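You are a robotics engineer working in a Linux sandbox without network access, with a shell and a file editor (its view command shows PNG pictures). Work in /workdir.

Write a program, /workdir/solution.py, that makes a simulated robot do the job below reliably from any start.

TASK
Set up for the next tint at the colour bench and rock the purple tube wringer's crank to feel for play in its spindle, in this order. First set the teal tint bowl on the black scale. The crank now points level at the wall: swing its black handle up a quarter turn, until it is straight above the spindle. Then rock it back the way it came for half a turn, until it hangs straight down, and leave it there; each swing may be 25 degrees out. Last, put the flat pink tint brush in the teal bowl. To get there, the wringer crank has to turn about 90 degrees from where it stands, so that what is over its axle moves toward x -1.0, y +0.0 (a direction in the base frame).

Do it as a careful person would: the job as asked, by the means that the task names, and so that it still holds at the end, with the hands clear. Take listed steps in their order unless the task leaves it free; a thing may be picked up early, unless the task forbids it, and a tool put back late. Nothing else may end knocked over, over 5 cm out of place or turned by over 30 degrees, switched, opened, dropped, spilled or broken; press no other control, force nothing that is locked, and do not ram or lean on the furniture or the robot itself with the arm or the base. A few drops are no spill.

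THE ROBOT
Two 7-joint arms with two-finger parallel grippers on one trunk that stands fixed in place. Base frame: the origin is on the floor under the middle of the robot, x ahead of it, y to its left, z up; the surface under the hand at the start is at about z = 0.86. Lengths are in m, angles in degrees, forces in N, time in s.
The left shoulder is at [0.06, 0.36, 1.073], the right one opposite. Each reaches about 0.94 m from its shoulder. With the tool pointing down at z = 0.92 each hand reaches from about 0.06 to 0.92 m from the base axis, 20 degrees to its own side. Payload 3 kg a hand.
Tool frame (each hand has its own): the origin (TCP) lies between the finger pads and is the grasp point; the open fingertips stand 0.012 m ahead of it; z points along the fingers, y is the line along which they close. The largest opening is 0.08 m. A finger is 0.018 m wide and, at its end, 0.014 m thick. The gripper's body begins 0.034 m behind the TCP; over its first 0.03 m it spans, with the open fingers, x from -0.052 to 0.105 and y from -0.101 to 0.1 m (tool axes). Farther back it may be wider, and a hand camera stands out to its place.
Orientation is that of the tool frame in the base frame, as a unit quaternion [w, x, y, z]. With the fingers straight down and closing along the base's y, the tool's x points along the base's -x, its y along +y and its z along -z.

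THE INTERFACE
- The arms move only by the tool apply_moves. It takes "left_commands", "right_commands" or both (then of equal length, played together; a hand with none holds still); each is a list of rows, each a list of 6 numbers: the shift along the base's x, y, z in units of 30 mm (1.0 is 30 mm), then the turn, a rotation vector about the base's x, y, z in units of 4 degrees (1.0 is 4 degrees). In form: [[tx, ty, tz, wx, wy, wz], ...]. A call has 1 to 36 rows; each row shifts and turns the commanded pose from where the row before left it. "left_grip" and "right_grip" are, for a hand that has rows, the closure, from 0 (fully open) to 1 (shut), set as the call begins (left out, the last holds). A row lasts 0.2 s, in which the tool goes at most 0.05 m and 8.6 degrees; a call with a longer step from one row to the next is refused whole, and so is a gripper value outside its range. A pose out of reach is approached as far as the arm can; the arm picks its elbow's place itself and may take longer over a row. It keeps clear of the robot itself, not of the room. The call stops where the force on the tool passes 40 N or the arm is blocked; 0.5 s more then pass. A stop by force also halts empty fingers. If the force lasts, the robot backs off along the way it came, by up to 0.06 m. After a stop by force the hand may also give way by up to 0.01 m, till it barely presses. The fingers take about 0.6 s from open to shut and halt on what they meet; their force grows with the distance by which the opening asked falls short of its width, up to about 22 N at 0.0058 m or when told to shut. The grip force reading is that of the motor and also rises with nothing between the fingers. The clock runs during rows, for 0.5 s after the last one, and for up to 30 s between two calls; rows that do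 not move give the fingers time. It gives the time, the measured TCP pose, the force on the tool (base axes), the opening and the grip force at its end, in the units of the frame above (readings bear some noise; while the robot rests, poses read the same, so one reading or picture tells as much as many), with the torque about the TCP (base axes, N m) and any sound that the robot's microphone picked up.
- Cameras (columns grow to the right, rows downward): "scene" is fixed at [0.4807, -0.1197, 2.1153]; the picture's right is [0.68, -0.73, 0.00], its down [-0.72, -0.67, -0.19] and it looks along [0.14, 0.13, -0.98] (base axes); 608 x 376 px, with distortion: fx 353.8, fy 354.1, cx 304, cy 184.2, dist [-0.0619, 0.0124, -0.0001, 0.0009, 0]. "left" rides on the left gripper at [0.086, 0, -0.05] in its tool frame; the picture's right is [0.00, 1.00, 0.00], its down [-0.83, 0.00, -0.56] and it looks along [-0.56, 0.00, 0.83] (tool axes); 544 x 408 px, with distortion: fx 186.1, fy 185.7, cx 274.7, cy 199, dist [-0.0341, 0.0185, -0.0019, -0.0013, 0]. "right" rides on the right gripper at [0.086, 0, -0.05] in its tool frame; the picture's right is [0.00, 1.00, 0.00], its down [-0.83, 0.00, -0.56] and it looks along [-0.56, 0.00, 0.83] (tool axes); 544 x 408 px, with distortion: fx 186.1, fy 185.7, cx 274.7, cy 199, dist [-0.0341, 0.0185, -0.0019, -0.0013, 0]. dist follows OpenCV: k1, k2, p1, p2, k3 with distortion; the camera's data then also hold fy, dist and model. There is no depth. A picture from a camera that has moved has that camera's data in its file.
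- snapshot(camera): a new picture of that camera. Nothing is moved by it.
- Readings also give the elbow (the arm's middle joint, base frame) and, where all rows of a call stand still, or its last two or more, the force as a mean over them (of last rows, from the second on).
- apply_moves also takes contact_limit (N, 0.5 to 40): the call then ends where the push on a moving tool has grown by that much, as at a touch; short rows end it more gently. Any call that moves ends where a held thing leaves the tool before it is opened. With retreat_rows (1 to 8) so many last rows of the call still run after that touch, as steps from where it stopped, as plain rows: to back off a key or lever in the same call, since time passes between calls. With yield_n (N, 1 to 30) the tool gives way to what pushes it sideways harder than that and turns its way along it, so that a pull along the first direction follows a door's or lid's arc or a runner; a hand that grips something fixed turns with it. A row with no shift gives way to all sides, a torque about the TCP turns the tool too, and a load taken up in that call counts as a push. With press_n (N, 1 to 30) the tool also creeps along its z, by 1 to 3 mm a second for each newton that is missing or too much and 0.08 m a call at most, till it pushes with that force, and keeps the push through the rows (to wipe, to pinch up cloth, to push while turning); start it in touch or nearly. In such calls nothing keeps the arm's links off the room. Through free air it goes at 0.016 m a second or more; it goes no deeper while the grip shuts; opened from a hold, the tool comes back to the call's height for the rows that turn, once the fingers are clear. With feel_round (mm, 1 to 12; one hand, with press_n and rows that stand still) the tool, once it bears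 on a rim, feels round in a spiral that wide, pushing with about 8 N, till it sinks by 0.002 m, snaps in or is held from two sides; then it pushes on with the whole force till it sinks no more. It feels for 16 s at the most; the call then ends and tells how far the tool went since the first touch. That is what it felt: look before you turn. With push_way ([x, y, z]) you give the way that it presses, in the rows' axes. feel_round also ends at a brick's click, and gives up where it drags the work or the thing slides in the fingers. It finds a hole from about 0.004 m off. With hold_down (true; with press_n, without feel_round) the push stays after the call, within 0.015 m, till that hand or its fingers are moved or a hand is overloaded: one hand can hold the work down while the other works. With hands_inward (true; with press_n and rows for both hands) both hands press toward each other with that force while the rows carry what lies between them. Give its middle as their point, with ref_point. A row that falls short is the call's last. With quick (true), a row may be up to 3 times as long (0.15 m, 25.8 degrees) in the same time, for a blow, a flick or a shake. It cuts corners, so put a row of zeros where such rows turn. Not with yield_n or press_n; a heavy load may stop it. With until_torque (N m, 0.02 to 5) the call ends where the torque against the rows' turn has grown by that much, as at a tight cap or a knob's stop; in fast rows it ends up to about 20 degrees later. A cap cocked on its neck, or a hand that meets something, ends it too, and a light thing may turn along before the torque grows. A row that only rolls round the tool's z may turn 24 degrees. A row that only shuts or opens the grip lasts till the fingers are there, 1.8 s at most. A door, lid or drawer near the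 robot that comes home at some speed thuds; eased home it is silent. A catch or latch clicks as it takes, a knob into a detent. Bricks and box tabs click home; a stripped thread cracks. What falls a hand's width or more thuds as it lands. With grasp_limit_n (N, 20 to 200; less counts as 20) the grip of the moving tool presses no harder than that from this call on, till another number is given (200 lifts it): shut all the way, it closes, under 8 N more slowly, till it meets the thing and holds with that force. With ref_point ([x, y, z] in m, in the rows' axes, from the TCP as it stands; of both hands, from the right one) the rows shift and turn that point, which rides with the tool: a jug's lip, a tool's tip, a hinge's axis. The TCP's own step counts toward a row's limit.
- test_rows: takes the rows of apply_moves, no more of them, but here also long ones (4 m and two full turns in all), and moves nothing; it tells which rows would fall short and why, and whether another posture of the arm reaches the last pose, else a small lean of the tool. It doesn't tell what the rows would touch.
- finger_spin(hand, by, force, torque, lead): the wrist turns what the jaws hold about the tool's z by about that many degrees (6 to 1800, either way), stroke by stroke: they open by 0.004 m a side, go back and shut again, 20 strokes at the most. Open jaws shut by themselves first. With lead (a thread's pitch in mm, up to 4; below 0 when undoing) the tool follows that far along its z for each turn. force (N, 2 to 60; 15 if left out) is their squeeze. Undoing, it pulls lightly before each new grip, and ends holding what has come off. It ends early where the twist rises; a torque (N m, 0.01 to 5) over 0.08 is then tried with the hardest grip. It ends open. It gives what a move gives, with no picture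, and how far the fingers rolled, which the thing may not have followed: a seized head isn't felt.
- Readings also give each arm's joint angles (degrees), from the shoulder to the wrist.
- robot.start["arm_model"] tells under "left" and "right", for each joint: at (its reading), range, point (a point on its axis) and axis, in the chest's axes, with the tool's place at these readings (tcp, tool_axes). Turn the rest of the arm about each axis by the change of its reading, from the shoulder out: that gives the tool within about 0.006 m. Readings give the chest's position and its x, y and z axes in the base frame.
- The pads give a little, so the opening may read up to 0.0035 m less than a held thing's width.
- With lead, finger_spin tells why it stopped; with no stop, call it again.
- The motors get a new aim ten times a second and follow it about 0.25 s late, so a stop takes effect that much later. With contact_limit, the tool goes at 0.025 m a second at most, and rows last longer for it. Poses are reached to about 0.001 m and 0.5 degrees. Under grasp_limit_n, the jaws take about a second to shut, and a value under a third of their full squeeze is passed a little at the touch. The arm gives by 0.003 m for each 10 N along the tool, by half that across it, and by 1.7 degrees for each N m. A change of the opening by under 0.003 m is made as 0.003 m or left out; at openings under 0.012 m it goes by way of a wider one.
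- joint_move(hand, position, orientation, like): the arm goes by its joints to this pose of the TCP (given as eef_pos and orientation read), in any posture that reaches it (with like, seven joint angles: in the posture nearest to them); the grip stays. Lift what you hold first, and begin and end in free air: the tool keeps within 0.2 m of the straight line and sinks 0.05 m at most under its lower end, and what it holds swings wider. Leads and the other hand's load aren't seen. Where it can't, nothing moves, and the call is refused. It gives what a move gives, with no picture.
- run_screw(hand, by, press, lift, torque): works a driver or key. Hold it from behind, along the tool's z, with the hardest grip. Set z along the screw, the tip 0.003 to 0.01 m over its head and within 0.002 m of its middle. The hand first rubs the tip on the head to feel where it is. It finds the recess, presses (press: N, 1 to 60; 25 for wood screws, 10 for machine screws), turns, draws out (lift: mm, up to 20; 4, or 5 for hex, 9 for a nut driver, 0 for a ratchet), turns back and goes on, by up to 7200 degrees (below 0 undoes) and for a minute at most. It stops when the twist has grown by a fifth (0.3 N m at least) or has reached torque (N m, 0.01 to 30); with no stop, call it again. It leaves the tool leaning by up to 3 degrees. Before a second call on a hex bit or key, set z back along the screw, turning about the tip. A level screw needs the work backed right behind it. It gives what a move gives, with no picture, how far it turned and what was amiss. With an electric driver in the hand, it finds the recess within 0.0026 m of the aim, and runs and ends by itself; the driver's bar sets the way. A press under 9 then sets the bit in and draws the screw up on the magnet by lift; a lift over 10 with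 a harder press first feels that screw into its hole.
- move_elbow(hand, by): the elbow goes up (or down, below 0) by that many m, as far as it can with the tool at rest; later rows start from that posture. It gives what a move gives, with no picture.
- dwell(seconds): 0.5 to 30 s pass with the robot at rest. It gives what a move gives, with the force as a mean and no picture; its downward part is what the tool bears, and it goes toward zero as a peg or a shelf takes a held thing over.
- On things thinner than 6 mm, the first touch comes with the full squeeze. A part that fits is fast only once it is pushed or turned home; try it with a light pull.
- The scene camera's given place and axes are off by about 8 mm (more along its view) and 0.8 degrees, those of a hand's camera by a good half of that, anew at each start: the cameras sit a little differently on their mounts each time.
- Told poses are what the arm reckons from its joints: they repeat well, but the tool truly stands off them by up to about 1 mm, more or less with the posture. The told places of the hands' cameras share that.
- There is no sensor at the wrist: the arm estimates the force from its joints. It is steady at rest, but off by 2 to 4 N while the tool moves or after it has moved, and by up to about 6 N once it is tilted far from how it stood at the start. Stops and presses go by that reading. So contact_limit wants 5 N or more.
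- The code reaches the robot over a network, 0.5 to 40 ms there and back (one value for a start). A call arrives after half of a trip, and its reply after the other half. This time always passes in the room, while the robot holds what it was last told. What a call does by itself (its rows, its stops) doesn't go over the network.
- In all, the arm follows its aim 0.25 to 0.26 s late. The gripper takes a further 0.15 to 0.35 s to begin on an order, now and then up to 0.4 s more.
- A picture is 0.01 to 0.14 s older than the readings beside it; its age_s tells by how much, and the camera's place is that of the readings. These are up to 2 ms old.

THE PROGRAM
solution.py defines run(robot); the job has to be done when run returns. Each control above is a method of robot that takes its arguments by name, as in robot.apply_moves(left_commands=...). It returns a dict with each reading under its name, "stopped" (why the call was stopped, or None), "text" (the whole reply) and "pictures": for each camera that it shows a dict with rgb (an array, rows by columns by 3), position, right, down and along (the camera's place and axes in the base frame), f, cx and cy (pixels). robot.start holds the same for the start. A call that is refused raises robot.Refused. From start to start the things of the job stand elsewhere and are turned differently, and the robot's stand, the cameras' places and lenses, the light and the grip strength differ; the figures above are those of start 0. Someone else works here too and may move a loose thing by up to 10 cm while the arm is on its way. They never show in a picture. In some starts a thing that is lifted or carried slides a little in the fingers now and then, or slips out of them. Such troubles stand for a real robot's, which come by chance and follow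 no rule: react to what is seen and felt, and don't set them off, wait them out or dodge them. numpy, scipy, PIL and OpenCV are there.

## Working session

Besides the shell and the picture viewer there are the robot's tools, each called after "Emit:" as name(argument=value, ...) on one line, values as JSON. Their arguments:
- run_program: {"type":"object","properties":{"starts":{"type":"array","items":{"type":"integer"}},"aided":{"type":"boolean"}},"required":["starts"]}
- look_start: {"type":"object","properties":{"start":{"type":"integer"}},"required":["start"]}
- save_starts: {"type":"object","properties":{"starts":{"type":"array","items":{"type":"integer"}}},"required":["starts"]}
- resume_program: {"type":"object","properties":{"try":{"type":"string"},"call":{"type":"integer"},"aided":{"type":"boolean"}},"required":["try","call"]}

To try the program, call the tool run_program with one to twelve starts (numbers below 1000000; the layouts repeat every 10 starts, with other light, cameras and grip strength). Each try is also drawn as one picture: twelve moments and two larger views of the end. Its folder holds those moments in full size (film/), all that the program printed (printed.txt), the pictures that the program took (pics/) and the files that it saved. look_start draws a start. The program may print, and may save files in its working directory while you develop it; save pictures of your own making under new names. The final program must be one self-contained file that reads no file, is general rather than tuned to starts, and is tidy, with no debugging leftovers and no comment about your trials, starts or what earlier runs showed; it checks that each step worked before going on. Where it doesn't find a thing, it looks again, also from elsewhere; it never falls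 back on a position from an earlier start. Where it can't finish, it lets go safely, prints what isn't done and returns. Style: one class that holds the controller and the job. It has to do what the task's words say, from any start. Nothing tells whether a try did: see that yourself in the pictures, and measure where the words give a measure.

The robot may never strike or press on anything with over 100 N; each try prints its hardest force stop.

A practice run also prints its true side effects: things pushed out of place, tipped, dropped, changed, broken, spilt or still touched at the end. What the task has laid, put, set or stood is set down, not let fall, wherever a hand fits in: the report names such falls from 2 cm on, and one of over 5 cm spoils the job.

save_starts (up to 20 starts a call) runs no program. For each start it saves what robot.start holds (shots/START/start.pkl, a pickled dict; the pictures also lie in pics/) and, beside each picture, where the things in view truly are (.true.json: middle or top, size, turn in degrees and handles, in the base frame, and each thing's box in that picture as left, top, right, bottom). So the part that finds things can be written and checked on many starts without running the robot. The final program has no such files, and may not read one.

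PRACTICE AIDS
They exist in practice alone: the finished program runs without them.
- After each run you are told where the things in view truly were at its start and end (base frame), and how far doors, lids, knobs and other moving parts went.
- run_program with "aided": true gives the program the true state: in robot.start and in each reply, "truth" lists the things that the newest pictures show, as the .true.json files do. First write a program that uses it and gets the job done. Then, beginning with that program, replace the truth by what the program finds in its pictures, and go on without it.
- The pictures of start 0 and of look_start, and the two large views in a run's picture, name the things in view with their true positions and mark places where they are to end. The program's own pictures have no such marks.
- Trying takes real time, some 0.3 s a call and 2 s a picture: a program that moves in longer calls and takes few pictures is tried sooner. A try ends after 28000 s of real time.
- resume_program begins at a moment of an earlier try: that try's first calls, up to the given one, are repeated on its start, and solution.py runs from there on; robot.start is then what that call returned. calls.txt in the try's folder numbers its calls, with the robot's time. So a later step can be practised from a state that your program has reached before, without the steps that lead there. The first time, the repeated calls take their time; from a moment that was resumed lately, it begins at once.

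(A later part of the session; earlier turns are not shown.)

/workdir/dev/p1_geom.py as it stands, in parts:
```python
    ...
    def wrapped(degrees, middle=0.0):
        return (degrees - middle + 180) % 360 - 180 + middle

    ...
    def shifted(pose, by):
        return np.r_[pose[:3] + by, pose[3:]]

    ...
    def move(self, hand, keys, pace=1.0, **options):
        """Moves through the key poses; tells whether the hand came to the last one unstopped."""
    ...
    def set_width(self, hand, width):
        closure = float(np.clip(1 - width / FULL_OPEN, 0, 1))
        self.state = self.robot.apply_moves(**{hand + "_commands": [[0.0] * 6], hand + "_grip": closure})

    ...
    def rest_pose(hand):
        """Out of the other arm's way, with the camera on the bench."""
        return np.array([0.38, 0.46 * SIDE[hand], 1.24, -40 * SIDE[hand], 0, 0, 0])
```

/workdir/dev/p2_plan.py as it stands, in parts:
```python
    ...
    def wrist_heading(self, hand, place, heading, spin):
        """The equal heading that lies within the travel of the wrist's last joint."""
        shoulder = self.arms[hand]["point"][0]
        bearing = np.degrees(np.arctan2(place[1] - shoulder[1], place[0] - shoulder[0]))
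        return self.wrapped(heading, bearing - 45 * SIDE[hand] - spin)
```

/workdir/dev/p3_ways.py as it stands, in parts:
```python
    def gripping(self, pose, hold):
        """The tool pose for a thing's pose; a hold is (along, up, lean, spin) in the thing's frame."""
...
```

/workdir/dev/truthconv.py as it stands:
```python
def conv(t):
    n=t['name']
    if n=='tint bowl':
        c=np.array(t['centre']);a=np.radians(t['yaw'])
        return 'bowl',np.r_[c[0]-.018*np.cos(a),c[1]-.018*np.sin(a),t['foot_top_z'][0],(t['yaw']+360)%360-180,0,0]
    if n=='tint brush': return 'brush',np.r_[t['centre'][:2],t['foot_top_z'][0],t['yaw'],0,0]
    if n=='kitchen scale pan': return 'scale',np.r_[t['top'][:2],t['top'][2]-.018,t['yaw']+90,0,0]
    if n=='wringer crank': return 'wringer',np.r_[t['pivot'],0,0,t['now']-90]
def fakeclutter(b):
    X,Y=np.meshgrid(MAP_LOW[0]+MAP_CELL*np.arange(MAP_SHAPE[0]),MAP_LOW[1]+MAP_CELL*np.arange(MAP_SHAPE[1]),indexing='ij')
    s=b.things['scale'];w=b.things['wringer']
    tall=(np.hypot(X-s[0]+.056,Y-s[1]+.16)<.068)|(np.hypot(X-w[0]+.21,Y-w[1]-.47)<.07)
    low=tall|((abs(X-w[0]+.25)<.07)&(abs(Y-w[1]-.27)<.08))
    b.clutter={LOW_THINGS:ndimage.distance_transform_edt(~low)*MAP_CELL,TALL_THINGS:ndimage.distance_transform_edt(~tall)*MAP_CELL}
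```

View /workdir/runs/005_start0/film.png

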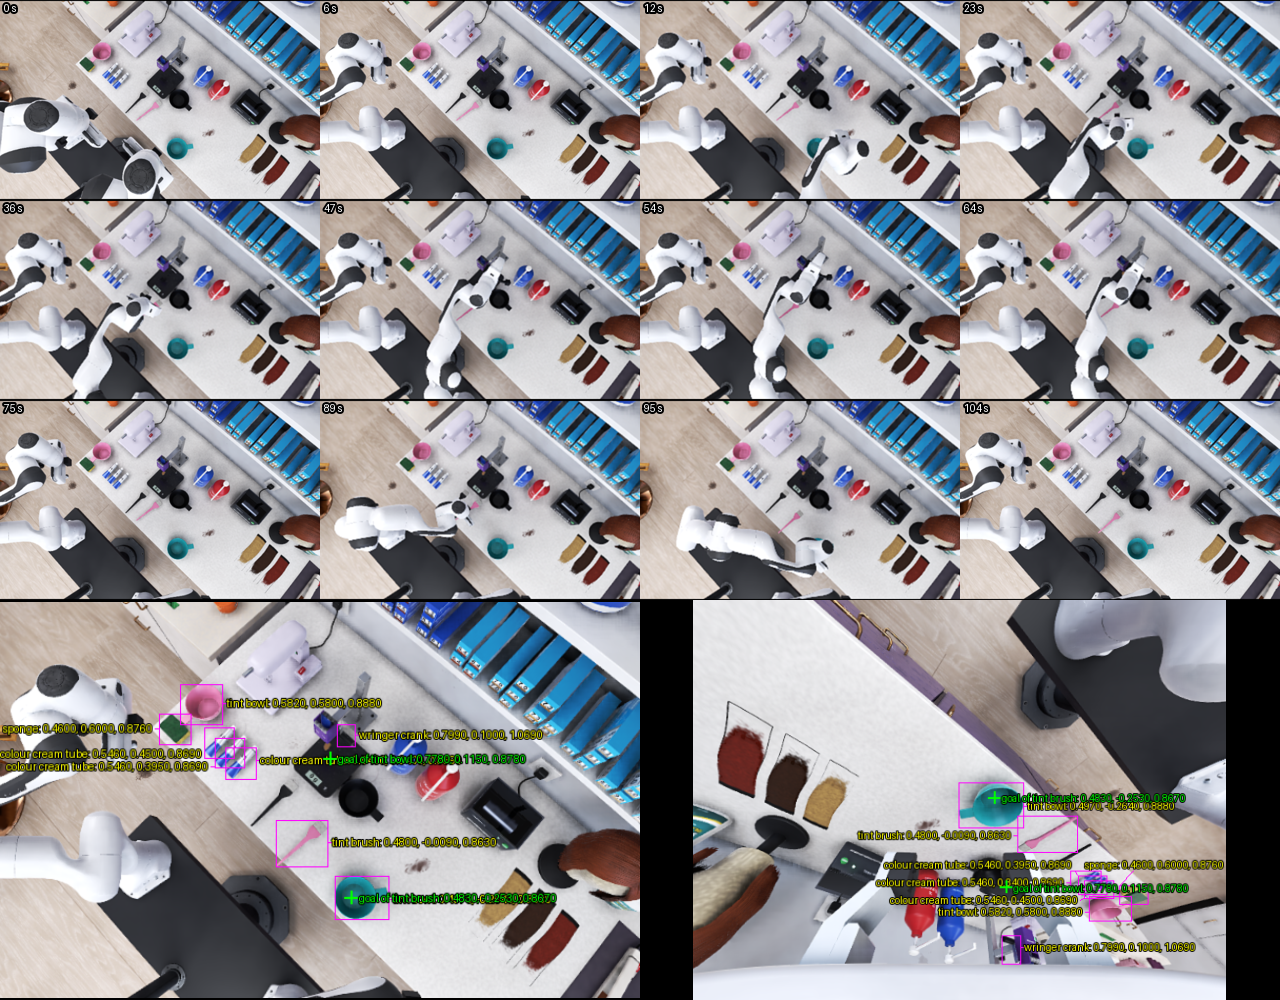

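```bash
cd /workdir; cat > dev/exp2.py <<'E'
np.set_printoptions(precision=4,suppress=True,linewidth=200)
class Dev(TintBench):
    def get(s,name,r=None):
        r=r or s.state
        T=[t for t in r.get('truth',[]) if t['name']=='tint '+name]
        if not T: return None
        t=T[0] if name not in s.things else min(T,key=lambda t:np.linalg.norm(conv(t)[1][:2]-s.things[name][:2]))
        s.things[name]=conv(t)[1];return t
    def show(s,h,tag,name):
        st=s.state;t=s.get(name)
        print('  ',tag,st['t'],'Fz',st[h+'_force'][2],'w',st[h+'_gripper_width'],st[h+'_gripper_force'],st['stopped'] and st['stopped'][:60],t and [t.get(k) for k in('centre','yaw','tilt','foot_top_z')])
    def trial(s,name,h,fn,op,tag):
        print(name,tag)
        for i in range(3):
            s.get(name,s.robot.snapshot(camera='scene') if i==0 else None);p=s.things[name].copy();g=fn(p)
            s.set_width(h,op);s.move(h,[s.shifted(g,(0,0,.1)),s.shifted(g,(0,0,.04))]);s.get(name,s.robot.snapshot(camera=h))
            if np.abs(p-s.things[name])[:2].max()<.003:break
            print('MOVED',p,s.things[name])
        s.move(h,[g],.3,contact_limit=8);s.set_width(h,0);s.show(h,'shut',name)
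        ok=s.move(h,[s.shifted(g,(0,0,.015))],.15);s.show(h,'lift',name)
        for i in range(2):
            if not ok:break
            s.state=s.robot.dwell(seconds=2);s.show(h,'dwell',name)
            ok=s.move(h,[s.shifted(g,(0,.05,.03)),s.shifted(g,(0,0,.03))],.3);s.show(h,'move',name)
        if ok:s.move(h,[g],.2)
        s.set_width(h,op);s.move(h,[s.shifted(g,(0,0,.1))])
def run(robot):
    b=Dev(robot)
    for n in('bowl','brush'):b.get(n)
    b.move('left',[b.rest_pose('left')]);h='right'
    def hold(*H):
        def f(p):
            p=p.copy();p[3]=b.wrist_heading(h,p,p[3],H[3]);return b.gripping(p,H)
        return f
    def rim(lean,depth):
        def f(p):
            hd=p[3]+90 if abs(b.wrapped(p[3]+90))<90 else p[3]-90
            p=np.r_[p[:3],b.wrapped(hd),0,0];return b.gripping(p,(-.0645+depth*.4,.056-depth,lean,90))
        return f
    b.trial('bowl',h,hold(-.085,.051,18,0),.052,'tab18')
    b.trial('bowl',h,hold(-.08,.049,0,0),.052,'tab0')
    b.trial('bowl',h,rim(20,.012),.04,'rim20')
    b.move(h,[b.rest_pose(h)]);h='left' if b.things['brush'][0]>.43 else 'right'
    for al,lean in((-.035,0),(.02,0),(-.055,20),(.0,20)):
        b.trial('brush',h,hold(al,.0008+.012*np.cos(np.radians(lean))+.009*np.sin(np.radians(lean)),lean,0),.036,f'{al} {lean}')
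E
cat dev/p0_head.py dev/p1_geom.py dev/p2_plan.py dev/p3_ways.py dev/truthconv.py dev/exp2.py > solution.py
```

```text
(no output)
```

Emit:
run_program(starts=[1,4], aided=true)

```text
start 1: the program ran to its end; ended at 170 s after 100 calls; force stops 0; side effects: none; picture: runs/006_start1/film.png
truly, at the start (base frame, m): tint bowl middle [0.45, -0.22, 0.888], turned 122.0 degrees; kitchen scale pan top [0.728, 0.142, 0.878], turned -90.0 degrees; wringer crank middle [0.788, 0.15, 1.108], turned to 90.0 degrees (shut 0.0, open 360.0); tint brush middle [0.465, 0.112, 0.863], turned 0.0 degrees
truly, at the end (base frame, m): tint bowl middle [0.454, -0.218, 0.888], turned 119.0 degrees; kitchen scale pan top [0.728, 0.142, 0.878], turned -90.0 degrees; wringer crank middle [0.788, 0.15, 1.108], turned to 90.0 degrees (shut 0.0, open 360.0); tint brush middle [0.465, 0.111, 0.863], turned 0.0 degrees; tint brush middle [0.465, 0.182, 0.863], turned 0.0 degrees; kitchen scale tare button middle [0.624, 0.087, 0.879], slid to -0.0 (shut 0.0, open 0.002); tint bowl middle [0.672, -0.036, 0.888], turned -90.0 degrees; kitchen scale middle [0.71, 0.142, 0.869], turned -90.0 degrees; colour cream tube middle [0.73, 0.21, 1.08], turned -90.0 degrees; colour cream tube middle [0.496, 0.39, 0.869], turned -90.0 degrees; tube cap middle [0.56, 0.39, 0.874], turned -90.0 degrees; colour cream tube middle [0.496, 0.445, 0.869], turned -90.0 degrees; tube cap middle [0.56, 0.445, 0.874], turned -90.0 degrees; colour cream tube middle [0.496, 0.5, 0.869], turned -90.0 degrees; tube cap middle [0.56, 0.5, 0.874], turned -90.0 degrees; 20 vol developer pump middle [0.854, -0.01, 1.105], slid to -0.0 (shut 0.0, open 0.013)
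truly, parts that move: wringer crank turns from 0 (shut) to 360 (open) degrees: 90 at the start, 90 to 90 on the way, 90 at the end; kitchen scale tare button slides from 0 (shut) to 2 (open) mm: -0 at the start, -0 to -0 on the way, -0 at the end; far left top colour drawer slides from 0 (shut) to 352 (open) mm: 0.3 at the start, 0.3 to 0.3 on the way, 0.3 at the end; 20 vol developer pump slides from 0 (shut) to 13 (open) mm: -0 at the start, -0 to -0 on the way, -0 at the end
 24.7 None [[0.451, -0.219, 0.907], 121.0, 3, [0.875, 0.939]]
   move 66.6 Fz -0.1 w 0.0052 25.4 None [[0.451, -0.218, 0.922], 122.0, 3, [0.889, 0.954]]
   dwell 69.1 Fz 0.0 w 0.0052 24.8 None [[0.451, -0.218, 0.922], 122.0, 3, [0.89, 0.954]]
   move 71.9 Fz 0.2 w 0.0052 24.7 None [[0.451, -0.218, 0.922], 121.0, 3, [0.89, 0.954]]
brush -0.035 0
   shut 88.3 Fz 1.4 w 0.0111 24.8 None [[0.465, 0.112, 0.864], 0.0, 0, [0.86, 0.867]]
   lift 89.6 Fz -1.7 w 0.0111 25.5 None [[0.465, 0.112, 0.878], 0.0, 0, [0.875, 0.882]]
   dwell 92.2 Fz -1.6 w 0.0107 25.2 None [[0.465, 0.112, 0.878], 0.0, 0, [0.875, 0.882]]
   move 94.9 Fz 0.8 w 0.0107 24.6 None [[0.465, 0.111, 0.893], 0.0, 1, [0.888, 0.897]]
   dwell 97.4 Fz 0.7 w 0.0107 24.9 None [[0.465, 0.111, 0.893], 0.0, 1, [0.888, 0.897]]
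   move 100.2 Fz -0.2 w 0.0107 24.5 None [[0.464, 0.111, 0.893], 0.0, 0, [0.889, 0.896]]
brush 0.02 0
   shut 110.0 Fz -0.9 w 0.0107 24.6 None [[0.465, 0.11, 0.864], 0.0, 0, [0.86, 0.867]]
   lift 111.3 Fz -2.7 w 0.0107 25.3 None [[0.465, 0.11, 0.877], 0.0, 1, [0.872, 0.881]]
   dwell 113.9 Fz -2.6 w 0.0107 25.1 None [[0.465, 0.111, 0.877], 0.0, 1, [0.872, 0.881]]
   move 116.6 Fz -0.6 w 0.0107 25.6 None [[0.464, 0.11, 0.893], 0.0, 1, [0.889, 0.897]]
   dwell 119.1 Fz -0.7 w 0.0107 24.9 None [[0.464, 0.11, 0.893], 0.0, 1, [0.889, 0.897]]
   move 121.9 Fz -0.1 w 0.0107 24.8 None [[0.465, 0.11, 0.893], 0.0, 0, [0.889, 0.897]]
brush -0.055 20
   shut 131.9 Fz 0.5 w 0.0111 24.8 None [[0.465, 0.111, 0.864], 0.0, 0, [0.86, 0.867]]
   lift 133.3 Fz -0.2 w 0.0111 25.0 None [[0.465, 0.111, 0.879], 0.0, 0, [0.875, 0.882]]
   dwell 135.8 Fz -0.2 w 0.0111 25.2 None [[0.465, 0.111, 0.879], 0.0, 0, [0.875, 0.882]]
   move 138.6 Fz -0.3 w 0.0111 24.4 None [[0.464, 0.109, 0.893], 0.0, 0, [0.89, 0.897]]
   dwell 141.1 Fz -0.3 w 0.0111 25.0 None [[0.464, 0.109, 0.894], 0.0, 0, [0.89, 0.897]]
   move 143.8 Fz -1.2 w 0.0107 25.3 None [[0.465, 0.111, 0.893], 0.0, 0, [0.89, 0.897]]
brush 0.0 20
   shut 153.8 Fz 0.0 w 0.0111 25.7 None [[0.465, 0.11, 0.864], 0.0, 0, [0.86, 0.867]]
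   lift 155.2 Fz -1.0 w 0.0111 24.5 None [[0.465, 0.11, 0.879], 0.0, 0, [0.876, 0.883]]
   dwell 157.7 Fz -1.0 w 0.0111 25.3 None [[0.465, 0.11, 0.879], 0.0, 0, [0.876, 0.883]]
   move 160.4 Fz 0.7 w 0.0111 24.6 None [[0.465, 0.11, 0.894], 0.0, 0, [0.89, 0.899]]
   dwell 163.0 Fz 0.5 w 0.0111 25.3 None [[0.465, 0.11, 0.894], 0.0, 0, [0.89, 0.899]]
   move 165.7 Fz -1.0 w 0.0111 24.3 None [[0.465, 0.11, 0.894], 0.0, 0, [0.89, 0.898]]

start 4: the program ran to its end; ended at 162 s after 101 calls; force stops 0; side effects: none; picture: runs/006_start4/film.png
truly, at the start (base frame, m): tint bowl middle [0.469, -0.242, 0.888], turned 139.0 degrees; kitchen scale pan top [0.728, 0.043, 0.878], turned -90.0 degrees; wringer crank middle [0.788, 0.05, 1.108], turned to 90.0 degrees (shut 0.0, open 360.0); tint brush middle [0.444, -0.026, 0.863], turned -6.0 degrees; colour cream tube middle [0.73, 0.11, 1.08], turned -90.0 degrees
truly, at the end (base frame, m): tint bowl middle [0.498, -0.327, 0.888], turned 142.0 degrees; kitchen scale pan top [0.728, 0.043, 0.878], turned -90.0 degrees; wringer crank middle [0.788, 0.05, 1.108], turned to 90.0 degrees (shut 0.0, open 360.0); tint brush middle [0.445, -0.026, 0.863], turned -5.0 degrees; tint brush middle [0.465, 0.083, 0.863], turned 0.0 degrees; kitchen scale tare button middle [0.624, -0.012, 0.879], slid to -0.0 (shut 0.0, open 0.002); tint bowl middle [0.672, -0.135, 0.888], turned -90.0 degrees; kitchen scale middle [0.71, 0.043, 0.869], turned -90.0 degrees; colour cream tube middle [0.73, 0.11, 1.08], turned -90.0 degrees; colour cream tube middle [0.496, 0.29, 0.869], turned -90.0 degrees; tube cap middle [0.56, 0.29, 0.874], turned -90.0 degrees; colour cream tube middle [0.496, 0.345, 0.869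], turned -90.0 degrees; tube cap middle [0.56, 0.345, 0.874], turned -90.0 degrees; 20 vol developer pump middle [0.854, -0.11, 1.105], slid to -0.0 (shut 0.0, open 0.013); colour cream tube middle [0.496, 0.4, 0.869], turned -90.0 degrees; 20 vol developer bottle middle [0.88, -0.11, 0.966], turned -90.0 degrees
truly, parts that move: wringer crank turns from 0 (shut) to 360 (open) degrees: 90 at the start, 90 to 90 on the way, 90 at the end; kitchen scale tare button slides from 0 (shut) to 2 (open) mm: -0 at the start, -0 to -0 on the way, -0 at the end; 30 vol developer pump slides from 0 (shut) to 13 (open) mm: -0 at the start, -0 to -0 on the way, -0 at the end; foil feed button slides from 0 (shut) to 3 (open) mm: -0 at the start, -0 to -0 on the way, -0 at the end; far left top colour drawer slides from 0 (shut) to 352 (open) mm: 0.3 at the start, 0.3 to 0.3 on the way, 0.3 at the end; 20 vol developer pump slides from 0 (shut) to 13 (open) mm: -0 at the start, -0 to -0 on the way, -0 at the end
lift 66.0 Fz -0.7 w 0.0051 26.8 None [[0.497, -0.327, 0.907], 141.0, 3, [0.874, 0.939]]
   dwell 68.5 Fz -0.6 w 0.0051 27.4 None [[0.497, -0.327, 0.907], 141.0, 3, [0.874, 0.939]]
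   move 71.3 Fz -1.7 w 0.0051 27.1 None [[0.497, -0.326, 0.92], 142.0, 3, [0.888, 0.953]]
   dwell 73.8 Fz -1.7 w 0.0051 28.0 None [[0.497, -0.326, 0.92], 142.0, 3, [0.888, 0.953]]
   move 76.5 Fz -1.6 w 0.0051 26.9 None [[0.498, -0.327, 0.921], 141.0, 3, [0.889, 0.954]]
brush -0.035 0
   shut 93.3 Fz -0.6 w 0.0112 27.2 None [[0.444, -0.026, 0.864], -5.0, 0, [0.86, 0.867]]
   lift 94.6 Fz -0.7 w 0.0112 27.7 None [[0.444, -0.026, 0.88], -5.0, 0, [0.875, 0.884]]
   dwell 97.2 Fz -0.7 w 0.0112 27.6 None [[0.444, -0.026, 0.88], -5.0, 0, [0.875, 0.884]]
   move 99.9 Fz 0.6 w 0.0112 27.1 None [[0.444, -0.026, 0.894], -6.0, 0, [0.89, 0.898]]
   dwell 102.4 Fz 0.6 w 0.0112 27.3 None [[0.444, -0.026, 0.894], -6.0, 0, [0.89, 0.898]]
   move 105.1 Fz 1.0 w 0.0112 26.9 None [[0.444, -0.026, 0.894], -6.0, 0, [0.89, 0.897]]
brush 0.02 0
   shut 115.0 Fz -0.2 w 0.0109 26.6 None [[0.444, -0.026, 0.864], -6.0, 0, [0.86, 0.867]]
   lift 116.3 Fz -0.7 w 0.0109 26.9 None [[0.445, -0.027, 0.877], -6.0, 0, [0.874, 0.881]]
   dwell 118.8 Fz -0.7 w 0.0109 27.2 None [[0.445, -0.027, 0.877], -6.0, 0, [0.874, 0.881]]
   move 121.6 Fz 0.3 w 0.0109 27.2 None [[0.445, -0.026, 0.893], -6.0, 0, [0.889, 0.897]]
   dwell 124.1 Fz 0.2 w 0.0109 26.7 None [[0.445, -0.026, 0.893], -6.0, 0, [0.889, 0.897]]
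   move 126.8 Fz -0.9 w 0.0109 26.8 None [[0.445, -0.027, 0.893], -6.0, 0, [0.889, 0.896]]
brush -0.055 20
   shut 136.9 Fz -0.4 w 0.0109 27.2 None [[0.445, -0.026, 0.864], -5.0, 0, [0.86, 0.867]]
The left hand stopped short: stopped in row 4 (left hand): the held thing left the tool; the commanded pose is now the measured one
   lift 138.0 Fz -0.7 w 0.0 21.7 stopped in row 4 (left hand): the held thing left the tool;  [[0.445, -0.026, 0.863], -5.0, 0, [0.86, 0.867]]
brush 0.0 20
   shut 146.4 Fz 0.1 w 0.0109 26.9 None [[0.445, -0.026, 0.864], -5.0, 0, [0.86, 0.867]]
   lift 147.7 Fz -1.3 w 0.0109 26.8 None [[0.445, -0.027, 0.878], -5.0, 0, [0.874, 0.881]]
   dwell 150.2 Fz -1.3 w 0.0109 27.0 None [[0.445, -0.027, 0.877], -5.0, 0, [0.874, 0.881]]
   move 153.0 Fz -1.3 w 0.0109 27.0 None [[0.446, -0.026, 0.893], -5.0, 1, [0.888, 0.897]]
   dwell 155.5 Fz -1.3 w 0.0109 27.6 None [[0.446, -0.026, 0.893], -5.0, 1, [0.888, 0.897]]
   move 158.2 Fz -0.2 w 0.0109 26.8 None [[0.445, -0.026, 0.892], -5.0, 0, [0.889, 0.896]]
```

```bash
cd /workdir; ls; ls dev runs; head -c 3500 runs/006_start1/printed.txt; echo ------; head -c 3500 runs/006_start4/printed.txt
```

```text
crop.py
dev
pics
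runs
shots
solution.py
start0
truth.py
dev:
a.py
b.py
base.py
exp1.py
exp2.py
mont.py
offplan.py
p0_head.py
p1_geom.py
p2_plan.py
p3_ways.py
truthconv.py
vis.py

runs:
002_start1
003_start0
004_start0
005_start0
006_start1
006_start4
bowl tab18
   shut 10.6 Fz 1.3 w 0.0296 25.1 None [[0.45, -0.22, 0.888], 122.0, 0, [0.86, 0.916]]
   lift 11.9 Fz 0.1 w 0.0296 24.3 None [[0.451, -0.22, 0.904], 123.0, 0, [0.875, 0.932]]
   dwell 14.5 Fz 0.1 w 0.0296 25.9 None [[0.451, -0.22, 0.904], 123.0, 0, [0.875, 0.932]]
   move 17.2 Fz 0.2 w 0.0296 25.1 None [[0.45, -0.221, 0.919], 122.0, 0, [0.89, 0.947]]
   dwell 19.7 Fz 0.2 w 0.0296 24.9 None [[0.45, -0.22, 0.919], 122.0, 0, [0.89, 0.947]]
   move 22.5 Fz 0.9 w 0.0296 24.6 None [[0.45, -0.221, 0.919], 122.0, 1, [0.89, 0.947]]
bowl tab0
   shut 33.0 Fz 0.9 w 0.0292 24.6 None [[0.45, -0.219, 0.888], 122.0, 0, [0.86, 0.916]]
   lift 34.4 Fz -0.5 w 0.0292 25.2 None [[0.45, -0.219, 0.903], 122.0, 0, [0.874, 0.931]]
   dwell 36.9 Fz -0.6 w 0.0292 25.0 None [[0.45, -0.219, 0.903], 122.0, 0, [0.874, 0.931]]
   move 39.6 Fz -0.2 w 0.0292 24.7 None [[0.451, -0.22, 0.918], 122.0, 0, [0.889, 0.946]]
   dwell 42.2 Fz -0.2 w 0.0292 25.0 None [[0.451, -0.219, 0.918], 122.0, 0, [0.889, 0.946]]
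   move 44.9 Fz 0.1 w 0.0292 25.2 None [[0.45, -0.22, 0.918], 122.0, 0, [0.889, 0.947]]
bowl rim20
   shut 60.0 Fz 1.0 w 0.0052 25.2 None [[0.452, -0.218, 0.891], 121.0, 3, [0.86, 0.923]]
   lift 61.3 Fz -0.7 w 0.0052 25.5 None [[0.451, -0.219, 0.907], 121.0, 4, [0.875, 0.939]]
   dwell 63.9 Fz -0.7 w 0.0052 24.7 None [[0.451, -0.219, 0.907], 121.0, 3, [0.875, 0.939]]
   move 66.6 Fz -0.1 w 0.0052 25.4 None [[0.451, -0.218, 0.922], 122.0, 3, [0.889, 0.954]]
   dwell 69.1 Fz 0.0 w 0.0052 24.8 None [[0.451, -0.218, 0.922], 122.0, 3, [0.89, 0.954]]
   move 71.9 Fz 0.2 w 0.0052 24.7 None [[0.451, -0.218, 0.922], 121.0, 3, [0.89, 0.954]]
brush -0.035 0
   shut 88.3 Fz 1.4 w 0.0111 24.8 None [[0.465, 0.112, 0.864], 0.0, 0, [0.86, 0.867]]
   lift 89.6 Fz -1.7 w 0.0111 25.5 None [[0.465, 0.112, 0.878], 0.0, 0, [0.875, 0.882]]
   dwell 92.2 Fz -1.6 w 0.0107 25.2 None [[0.465, 0.112, 0.878], 0.0, 0, [0.875, 0.882]]
   move 94.9 Fz 0.8 w 0.0107 24.6 None [[0.465, 0.111, 0.893], 0.0, 1, [0.888, 0.897]]
   dwell 97.4 Fz 0.7 w 0.0107 24.9 None [[0.465, 0.111, 0.893], 0.0, 1, [0.888, 0.897]]
   move 100.2 Fz -0.2 w 0.0107 24.5 None [[0.464, 0.111, 0.893], 0.0, 0, [0.889, 0.896]]
brush 0.02 0
   shut 110.0 Fz -0.9 w 0.0107 24.6 None [[0.465, 0.11, 0.864], 0.0, 0, [0.86, 0.867]]
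   lift 111.3 Fz -2.7 w 0.0107 25.3 None [[0.465, 0.11, 0.877], 0.0, 1, [0.872, 0.881]]
   dwell 113.9 Fz -2.6 w 0.0107 25.1 None [[0.465, 0.111, 0.877], 0.0, 1, [0.872, 0.881]]
   move 116.6 Fz -0.6 w 0.0107 25.6 None [[0.464, 0.11, 0.893], 0.0, 1, [0.889, 0.897]]
   dwell 119.1 Fz -0.7 w 0.0107 24.9 None [[0.464, 0.11, 0.893], 0.0, 1, [0.889, 0.897]]
   move 121.9 Fz -0.1 w 0.0107 24.8 None [[0.465, 0.11, 0.893], 0.0, 0, [0.889, 0.897]]
brush -0.055 20
   shut 131.9 Fz 0.5 w 0.0111 24.8 None [[0.465, 0.111, 0.864], 0.0, 0, [0.86, 0.867]]
   lift 133.3 Fz -0.2 w 0.0111 25.0 None [[0.465, 0.111, 0.879], 0.0, 0, [0.875, 0.882]]
   dwell 135.8 Fz -0.2 w 0.0111 25.2 None [[0.465, 0.111, 0.879], 0.0, 0, [0.875, 0.882]]
   move 138.6 Fz -0.3 w 0.0111 24.4 None [[0.464, 0.109, 0.893], 0.0, 0, [0.89, 0.897]]
   dwell 141.1 Fz -0.3 w 0.0111 25.0 None [[0.464, 0.109, 0.894], 0.0, 0, [0.89, 0.897]]
   move 143.8 Fz -1.2 w 0.0107 25.3 None [[0.465, 0.111, 0.893], 0.0, 0, [0.89, 0.897]]
brush 0.0 20
   shut 153.8 Fz 0.0 w 0.0111 25.7 None [[0.465, 0.11, 0.864], 0.0, 0, [0.86, 0.867]]
   lift 155.2 Fz -1.0 w 0.0111 24.5 None [[0.465, 0.11, 0.879], 0.0, 0, [0.876, 0.883]]
   dwell 157.7 Fz -1.0 w 0.0111 25.3 N------
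bowl tab18
MOVED [  0.4826  -0.2538   0.86   -41.       0.       0.    ] [  0.5028  -0.3136   0.86   -40.       0.       0.    ]
MOVED [  0.5028  -0.3136   0.86   -40.       0.       0.    ] [  0.5118  -0.3406   0.86   -40.       0.       0.    ]
   shut 15.6 Fz 2.5 w 0.0296 27.0 None [[0.498, -0.329, 0.888], 140.0, 0, [0.86, 0.916]]
   lift 16.9 Fz -0.8 w 0.0296 27.1 None [[0.497, -0.329, 0.904], 139.0, 1, [0.875, 0.933]]
   dwell 19.4 Fz -0.9 w 0.0296 26.5 None [[0.497, -0.329, 0.904], 139.0, 1, [0.875, 0.933]]
   move 22.2 Fz 0.0 w 0.0296 27.0 None [[0.497, -0.329, 0.919], 140.0, 0, [0.89, 0.947]]
   dwell 24.7 Fz -0.1 w 0.0296 26.7 None [[0.497, -0.329, 0.918], 140.0, 0, [0.89, 0.947]]
   move 27.4 Fz -0.2 w 0.0296 26.4 None [[0.498, -0.329, 0.918], 140.0, 1, [0.889, 0.947]]
bowl tab0
   shut 38.0 Fz 0.9 w 0.0289 26.9 None [[0.497, -0.328, 0.888], 139.0, 0, [0.86, 0.916]]
   lift 39.4 Fz -1.1 w 0.0289 27.3 None [[0.498, -0.329, 0.903], 139.0, 0, [0.875, 0.931]]
   dwell 41.9 Fz -1.0 w 0.0289 26.9 None [[0.498, -0.329, 0.903], 139.0, 0, [0.875, 0.931]]
   move 44.6 Fz -0.5 w 0.0289 27.5 None [[0.499, -0.328, 0.919], 139.0, 1, [0.89, 0.948]]
   dwell 47.1 Fz -0.4 w 0.0289 27.0 None [[0.499, -0.328, 0.919], 139.0, 1, [0.89, 0.947]]
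   move 49.8 Fz -0.3 w 0.0289 27.2 None [[0.498, -0.329, 0.917], 139.0, 0, [0.889, 0.945]]
bowl rim20
   shut 64.7 Fz 1.2 w 0.0051 26.7 None [[0.498, -0.326, 0.891], 141.0, 3, [0.859, 0.924]]
   lift 66.0 Fz -0.7 w 0.0051 26.8 None [[0.497, -0.327, 0.907], 141.0, 3, [0.874, 0.939]]
   dwell 68.5 Fz -0.6 w 0.0051 27.4 None [[0.497, -0.327, 0.907], 141.0, 3, [0.874, 0.939]]
   move 71.3 Fz -1.7 w 0.0051 27.1 None [[0.497, -0.326, 0.92], 142.0, 3, [0.888, 0.953]]
   dwell 73.8 Fz -1.7 w 0.0051 28.0 None [[0.497, -0.326, 0.92], 142.0, 3, [0.888, 0.953]]
   move 76.5 Fz -1.6 w 0.0051 26.9 None [[0.498, -0.327, 0.921], 141.0, 3, [0.889, 0.954]]
brush -0.035 0
   shut 93.3 Fz -0.6 w 0.0112 27.2 None [[0.444, -0.026, 0.864], -5.0, 0, [0.86, 0.867]]
   lift 94.6 Fz -0.7 w 0.0112 27.7 None [[0.444, -0.026, 0.88], -5.0, 0, [0.875, 0.884]]
   dwell 97.2 Fz -0.7 w 0.0112 27.6 None [[0.444, -0.026, 0.88], -5.0, 0, [0.875, 0.884]]
   move 99.9 Fz 0.6 w 0.0112 27.1 None [[0.444, -0.026, 0.894], -6.0, 0, [0.89, 0.898]]
   dwell 102.4 Fz 0.6 w 0.0112 27.3 None [[0.444, -0.026, 0.894], -6.0, 0, [0.89, 0.898]]
   move 105.1 Fz 1.0 w 0.0112 26.9 None [[0.444, -0.026, 0.894], -6.0, 0, [0.89, 0.897]]
brush 0.02 0
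   shut 115.0 Fz -0.2 w 0.0109 26.6 None [[0.444, -0.026, 0.864], -6.0, 0, [0.86, 0.867]]
   lift 116.3 Fz -0.7 w 0.0109 26.9 None [[0.445, -0.027, 0.877], -6.0, 0, [0.874, 0.881]]
   dwell 118.8 Fz -0.7 w 0.0109 27.2 None [[0.445, -0.027, 0.877], -6.0, 0, [0.874, 0.881]]
   move 121.6 Fz 0.3 w 0.0109 27.2 None [[0.445, -0.026, 0.893], -6.0, 0, [0.889, 0.897]]
   dwell 124.1 Fz 0.2 w 0.0109 26.7 None [[0.445, -0.026, 0.893], -6.0, 0, [0.889, 0.897]]
   move 126.8 Fz -0.9 w 0.0109 26.8 None [[0.445, -0.027, 0.893], -6.0, 0, [0.889, 0.896]]
brush -0.055 20
   shut 136.9 Fz -0.4 w 0.0109 27.2 None [[0.445, -0.026, 0.864], -5.0, 0, [0.86, 0.867]]
The left hand stopped short: stopped in row 4 (left hand): the held thing left the tool; the commanded pose is now the measured one
   lift 138.0 Fz -0.7 w 0.0 21.7 stopped in row 4 (left hand): the held thing left the tool;  [[0.445, -0.026, 0.863], -5.0, 0, [0.86, 0.867]]
brush 0.0 20
   shut 146.4 Fz 0.1 w 0.0109 26.9 None [[0.445, -0.026, 0.864], -5.0, 0, [0.86, 0.867]]
   lift 1
```

```bash
cd /workdir; cat dev/p0_head.py dev/p1_geom.py
```

```text
"""Colour bench: teal bowl onto the scale, rock the wringer's crank, pink brush into the bowl.

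Conventions
  tool pose   (x, y, z, heading, pitch, side, spin): the fingers point down, are spun about
              their own axis, leaned sideways, leaned forward and turned to the heading.
  thing pose  (x, y, z, heading, pitch, angle): the origin lies on the thing's underside (for the
              wringer: on its spindle); angle is the crank's, from level at the wall upward.
Lengths are in m and angles in degrees. Things are found by fitting their outlines to the pictures.
"""
import itertools

import cv2
import numpy as np
from scipy import ndimage
from scipy.spatial.transform import Rotation

HANDS = ("left", "right")
SIDE = {"left": 1.0, "right": -1.0}
FULL_OPEN = 0.08
OPENING = {"bowl": 0.052, "brush": 0.036, "handle": 0.046}
FINGER_AHEAD, FINGER_HALF = 0.012, 0.009
BENCH_Z = 0.86
FLAT_THINGS, LOW_THINGS, TALL_THINGS = 0.008, 0.02, 0.058
MAP_LOW, MAP_CELL, MAP_SHAPE = (0.15, -0.7), 0.004, (240, 350)

# The bowl heads from its tab to its middle, the brush from its tail to its bristles, the scale
# from its display to its pan, and the wringer from its head to its post.
RIM_R, RIM_Z, FOOT_R, FLOOR_R, FLOOR_Z = 0.0657, 0.056, 0.041, 0.039, 0.004
TAB_R, TAB_END, TAB_HALF, TAB_Z = 0.085, 0.1, 0.0143, 0.052
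BRUSH_TIP, BRUSH_HALF, BRUSH_Z = 0.105, 0.022, 0.006
SCALE_Z, SCALE_FRONT, SCALE_BACK, SCALE_HALF = 0.018, -0.13, 0.085, 0.0825
SPINDLE_Z, CRANK_R, HANDLE_R, HANDLE_SPAN = 0.248, 0.048, 0.008, (-0.0625, -0.0165)
HEAD_LOW, HEAD_HIGH = (-0.041, 0.003, -0.09), (0.003, 0.061, 0.01)

# Balls (x, y, z, radius) round the gripper's body, its camera and the wrist, in the tool frame.
HAND_BALLS = np.array(
    [(x, y, z, 0.022) for x, z in ((-0.03, -0.055), (0.01, -0.055), (0.0, -0.09))
     for y in np.linspace(-0.08, 0.08, 7)]
    + [(0.09, 0.0, -0.06, 0.02), (0.055, 0.0, -0.08, 0.015)]
    + [(0.043, y, -0.125, 0.028) for y in (-0.043, 0.043)]
    + [(0.0, 0.0, z, 0.048) for z in (-0.12, -0.16, -0.2, -0.25)])


class Trouble(Exception):
    """A step cannot be finished."""


class TintBench:
    def __init__(self, robot):
        self.robot = robot
        self.state = robot.start
        self.arms = {hand: {key: np.array(value, float) for key, value in model.items()}
                     for hand, model in robot.start["arm_model"].items()}
        self.at = {hand: self.start_pose(hand) for hand in HANDS}
        self.mount = {camera: np.zeros(6) for camera in HANDS + ("scene",)}
        self.things = {}
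        self.clutter = {}
        self.held = None

    # ------------------------------------------------------------------ geometry

    @staticmethod
    def turn(axis, degrees):
        """Rotation matrices about one unit axis, for any array of angles."""
        angle = np.radians(np.asarray(degrees, float))[..., None, None]
        cross = np.cross(np.eye(3), axis)
        return np.eye(3) + np.sin(angle) * cross + (1 - np.cos(angle)) * (cross @ cross)

    @classmethod
    def thing_axes(cls, pose):
        pose = np.asarray(pose)
        return cls.turn((0, 0, 1), pose[..., 3]) @ cls.turn((0, -1, 0), pose[..., 4])

    @classmethod
    def tool_axes(cls, pose):
        pose = np.asarray(pose)
        leaned = cls.thing_axes(pose) @ cls.turn((1, 0, 0), pose[..., 5])
        return leaned @ cls.turn((0, 0, 1), pose[..., 6]) * (-1, 1, -1)

    @classmethod
    def placed(cls, pose, points):
        """Points of a thing's own frame in the base frame."""
        return np.asarray(points) @ cls.thing_axes(pose).T + np.asarray(pose)[:3]

    @staticmethod
    def wrapped(degrees, middle=0.0):
        return (degrees - middle + 180) % 360 - 180 + middle

    @staticmethod
    def shifted(pose, by):
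        return np.r_[pose[:3] + by, pose[3:]]

    @staticmethod
    def ring(radius, z, count=24):
        angle = np.linspace(0, 2 * np.pi, count, endpoint=False)
        return np.c_[radius * np.cos(angle), radius * np.sin(angle), np.full(count, z)]

    @staticmethod
    def handle_place(angle, along):
        """A point on the axis of the crank's handle, in the wringer's frame."""
        angle = np.radians(angle)
        return np.array([CRANK_R * np.cos(angle), along, CRANK_R * np.sin(angle)])

    # ------------------------------------------------------------------ moving

    def tool(self, hand):
        """The measured place and axes of a hand's tool."""
        w, x, y, z = self.state[hand + "_orientation"]
        return np.array(self.state[hand + "_eef_pos"]), Rotation.from_quat([x, y, z, w]).as_matrix()

    def start_pose(self, hand):
        place, axes = self.tool(hand)
        upright = Rotation.from_matrix(axes * (-1, 1, -1))
        heading, lean, side = upright.as_euler("ZYX", degrees=True)
        return np.r_[place, heading, -lean, side, 0.0]

    def width(self, hand):
        return self.state[hand + "_gripper_width"]

    def rows(self, hand, poses):
        """The rows that lead from the measured pose through these poses."""
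        place, axes = self.tool(hand)
        places = np.vstack([place, poses[:, :3]])
        frames = np.concatenate([axes[None], self.tool_axes(poses)])
        turns = Rotation.from_matrix(frames[1:] @ frames[:-1].transpose(0, 2, 1))
        return np.c_[np.diff(places, axis=0) / 0.03, turns.as_rotvec(degrees=True) / 4].tolist()

    def steps(self, keys, shift, swing):
        """Poses along the key poses, at most that far and that many degrees apart."""
        poses = []
        for a, b in zip(keys[:-1], keys[1:]):
            frames = self.tool_axes(np.linspace(a, b, 25))
            turns = Rotation.from_matrix(frames[1:] @ frames[:-1].transpose(0, 2, 1))
            angle = 24 * np.degrees(turns.magnitude().max())
            count = int(max(np.linalg.norm(b[:3] - a[:3]) / shift, angle / swing)) + 1
            poses.extend(np.linspace(a, b, count + 1)[1:])
        return np.array(poses)

    def move(self, hand, keys, pace=1.0, **options):
        """Moves through the key poses; tells whether the hand came to the last one unstopped."""
        path = self.steps([self.at[hand], *keys], 0.04 * pace, 7.0 * pace ** 0.5)
        for part in np.array_split(path, len(path) // 35 + 1):
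            rows = self.rows(hand, part) + [[0.0] * 6]
            self.state = self.robot.apply_moves(**{hand + "_commands": rows}, **options)
            place, axes = self.tool(hand)
            tried = np.vstack([self.at[hand], part])
            miss = (np.linalg.norm(tried[:, :3] - place, axis=1)
                    + 0.1 * np.linalg.norm(self.tool_axes(tried) - axes, axis=(1, 2)))
            if self.state["stopped"] or miss[-1] > 0.012:
                self.at[hand] = np.r_[place, tried[miss.argmin(), 3:]]
                print(f"The {hand} hand stopped short: {self.state['stopped'] or 'out of reach'}")
                return False
            self.at[hand] = part[-1]
        return True

    def set_width(self, hand, width):
        closure = float(np.clip(1 - width / FULL_OPEN, 0, 1))
        self.state = self.robot.apply_moves(**{hand + "_commands": [[0.0] * 6], hand + "_grip": closure})

    @staticmethod
    def rest_pose(hand):
        """Out of the other arm's way, with the camera on the bench."""
        return np.array([0.38, 0.46 * SIDE[hand], 1.24, -40 * SIDE[hand], 0, 0, 0])
```

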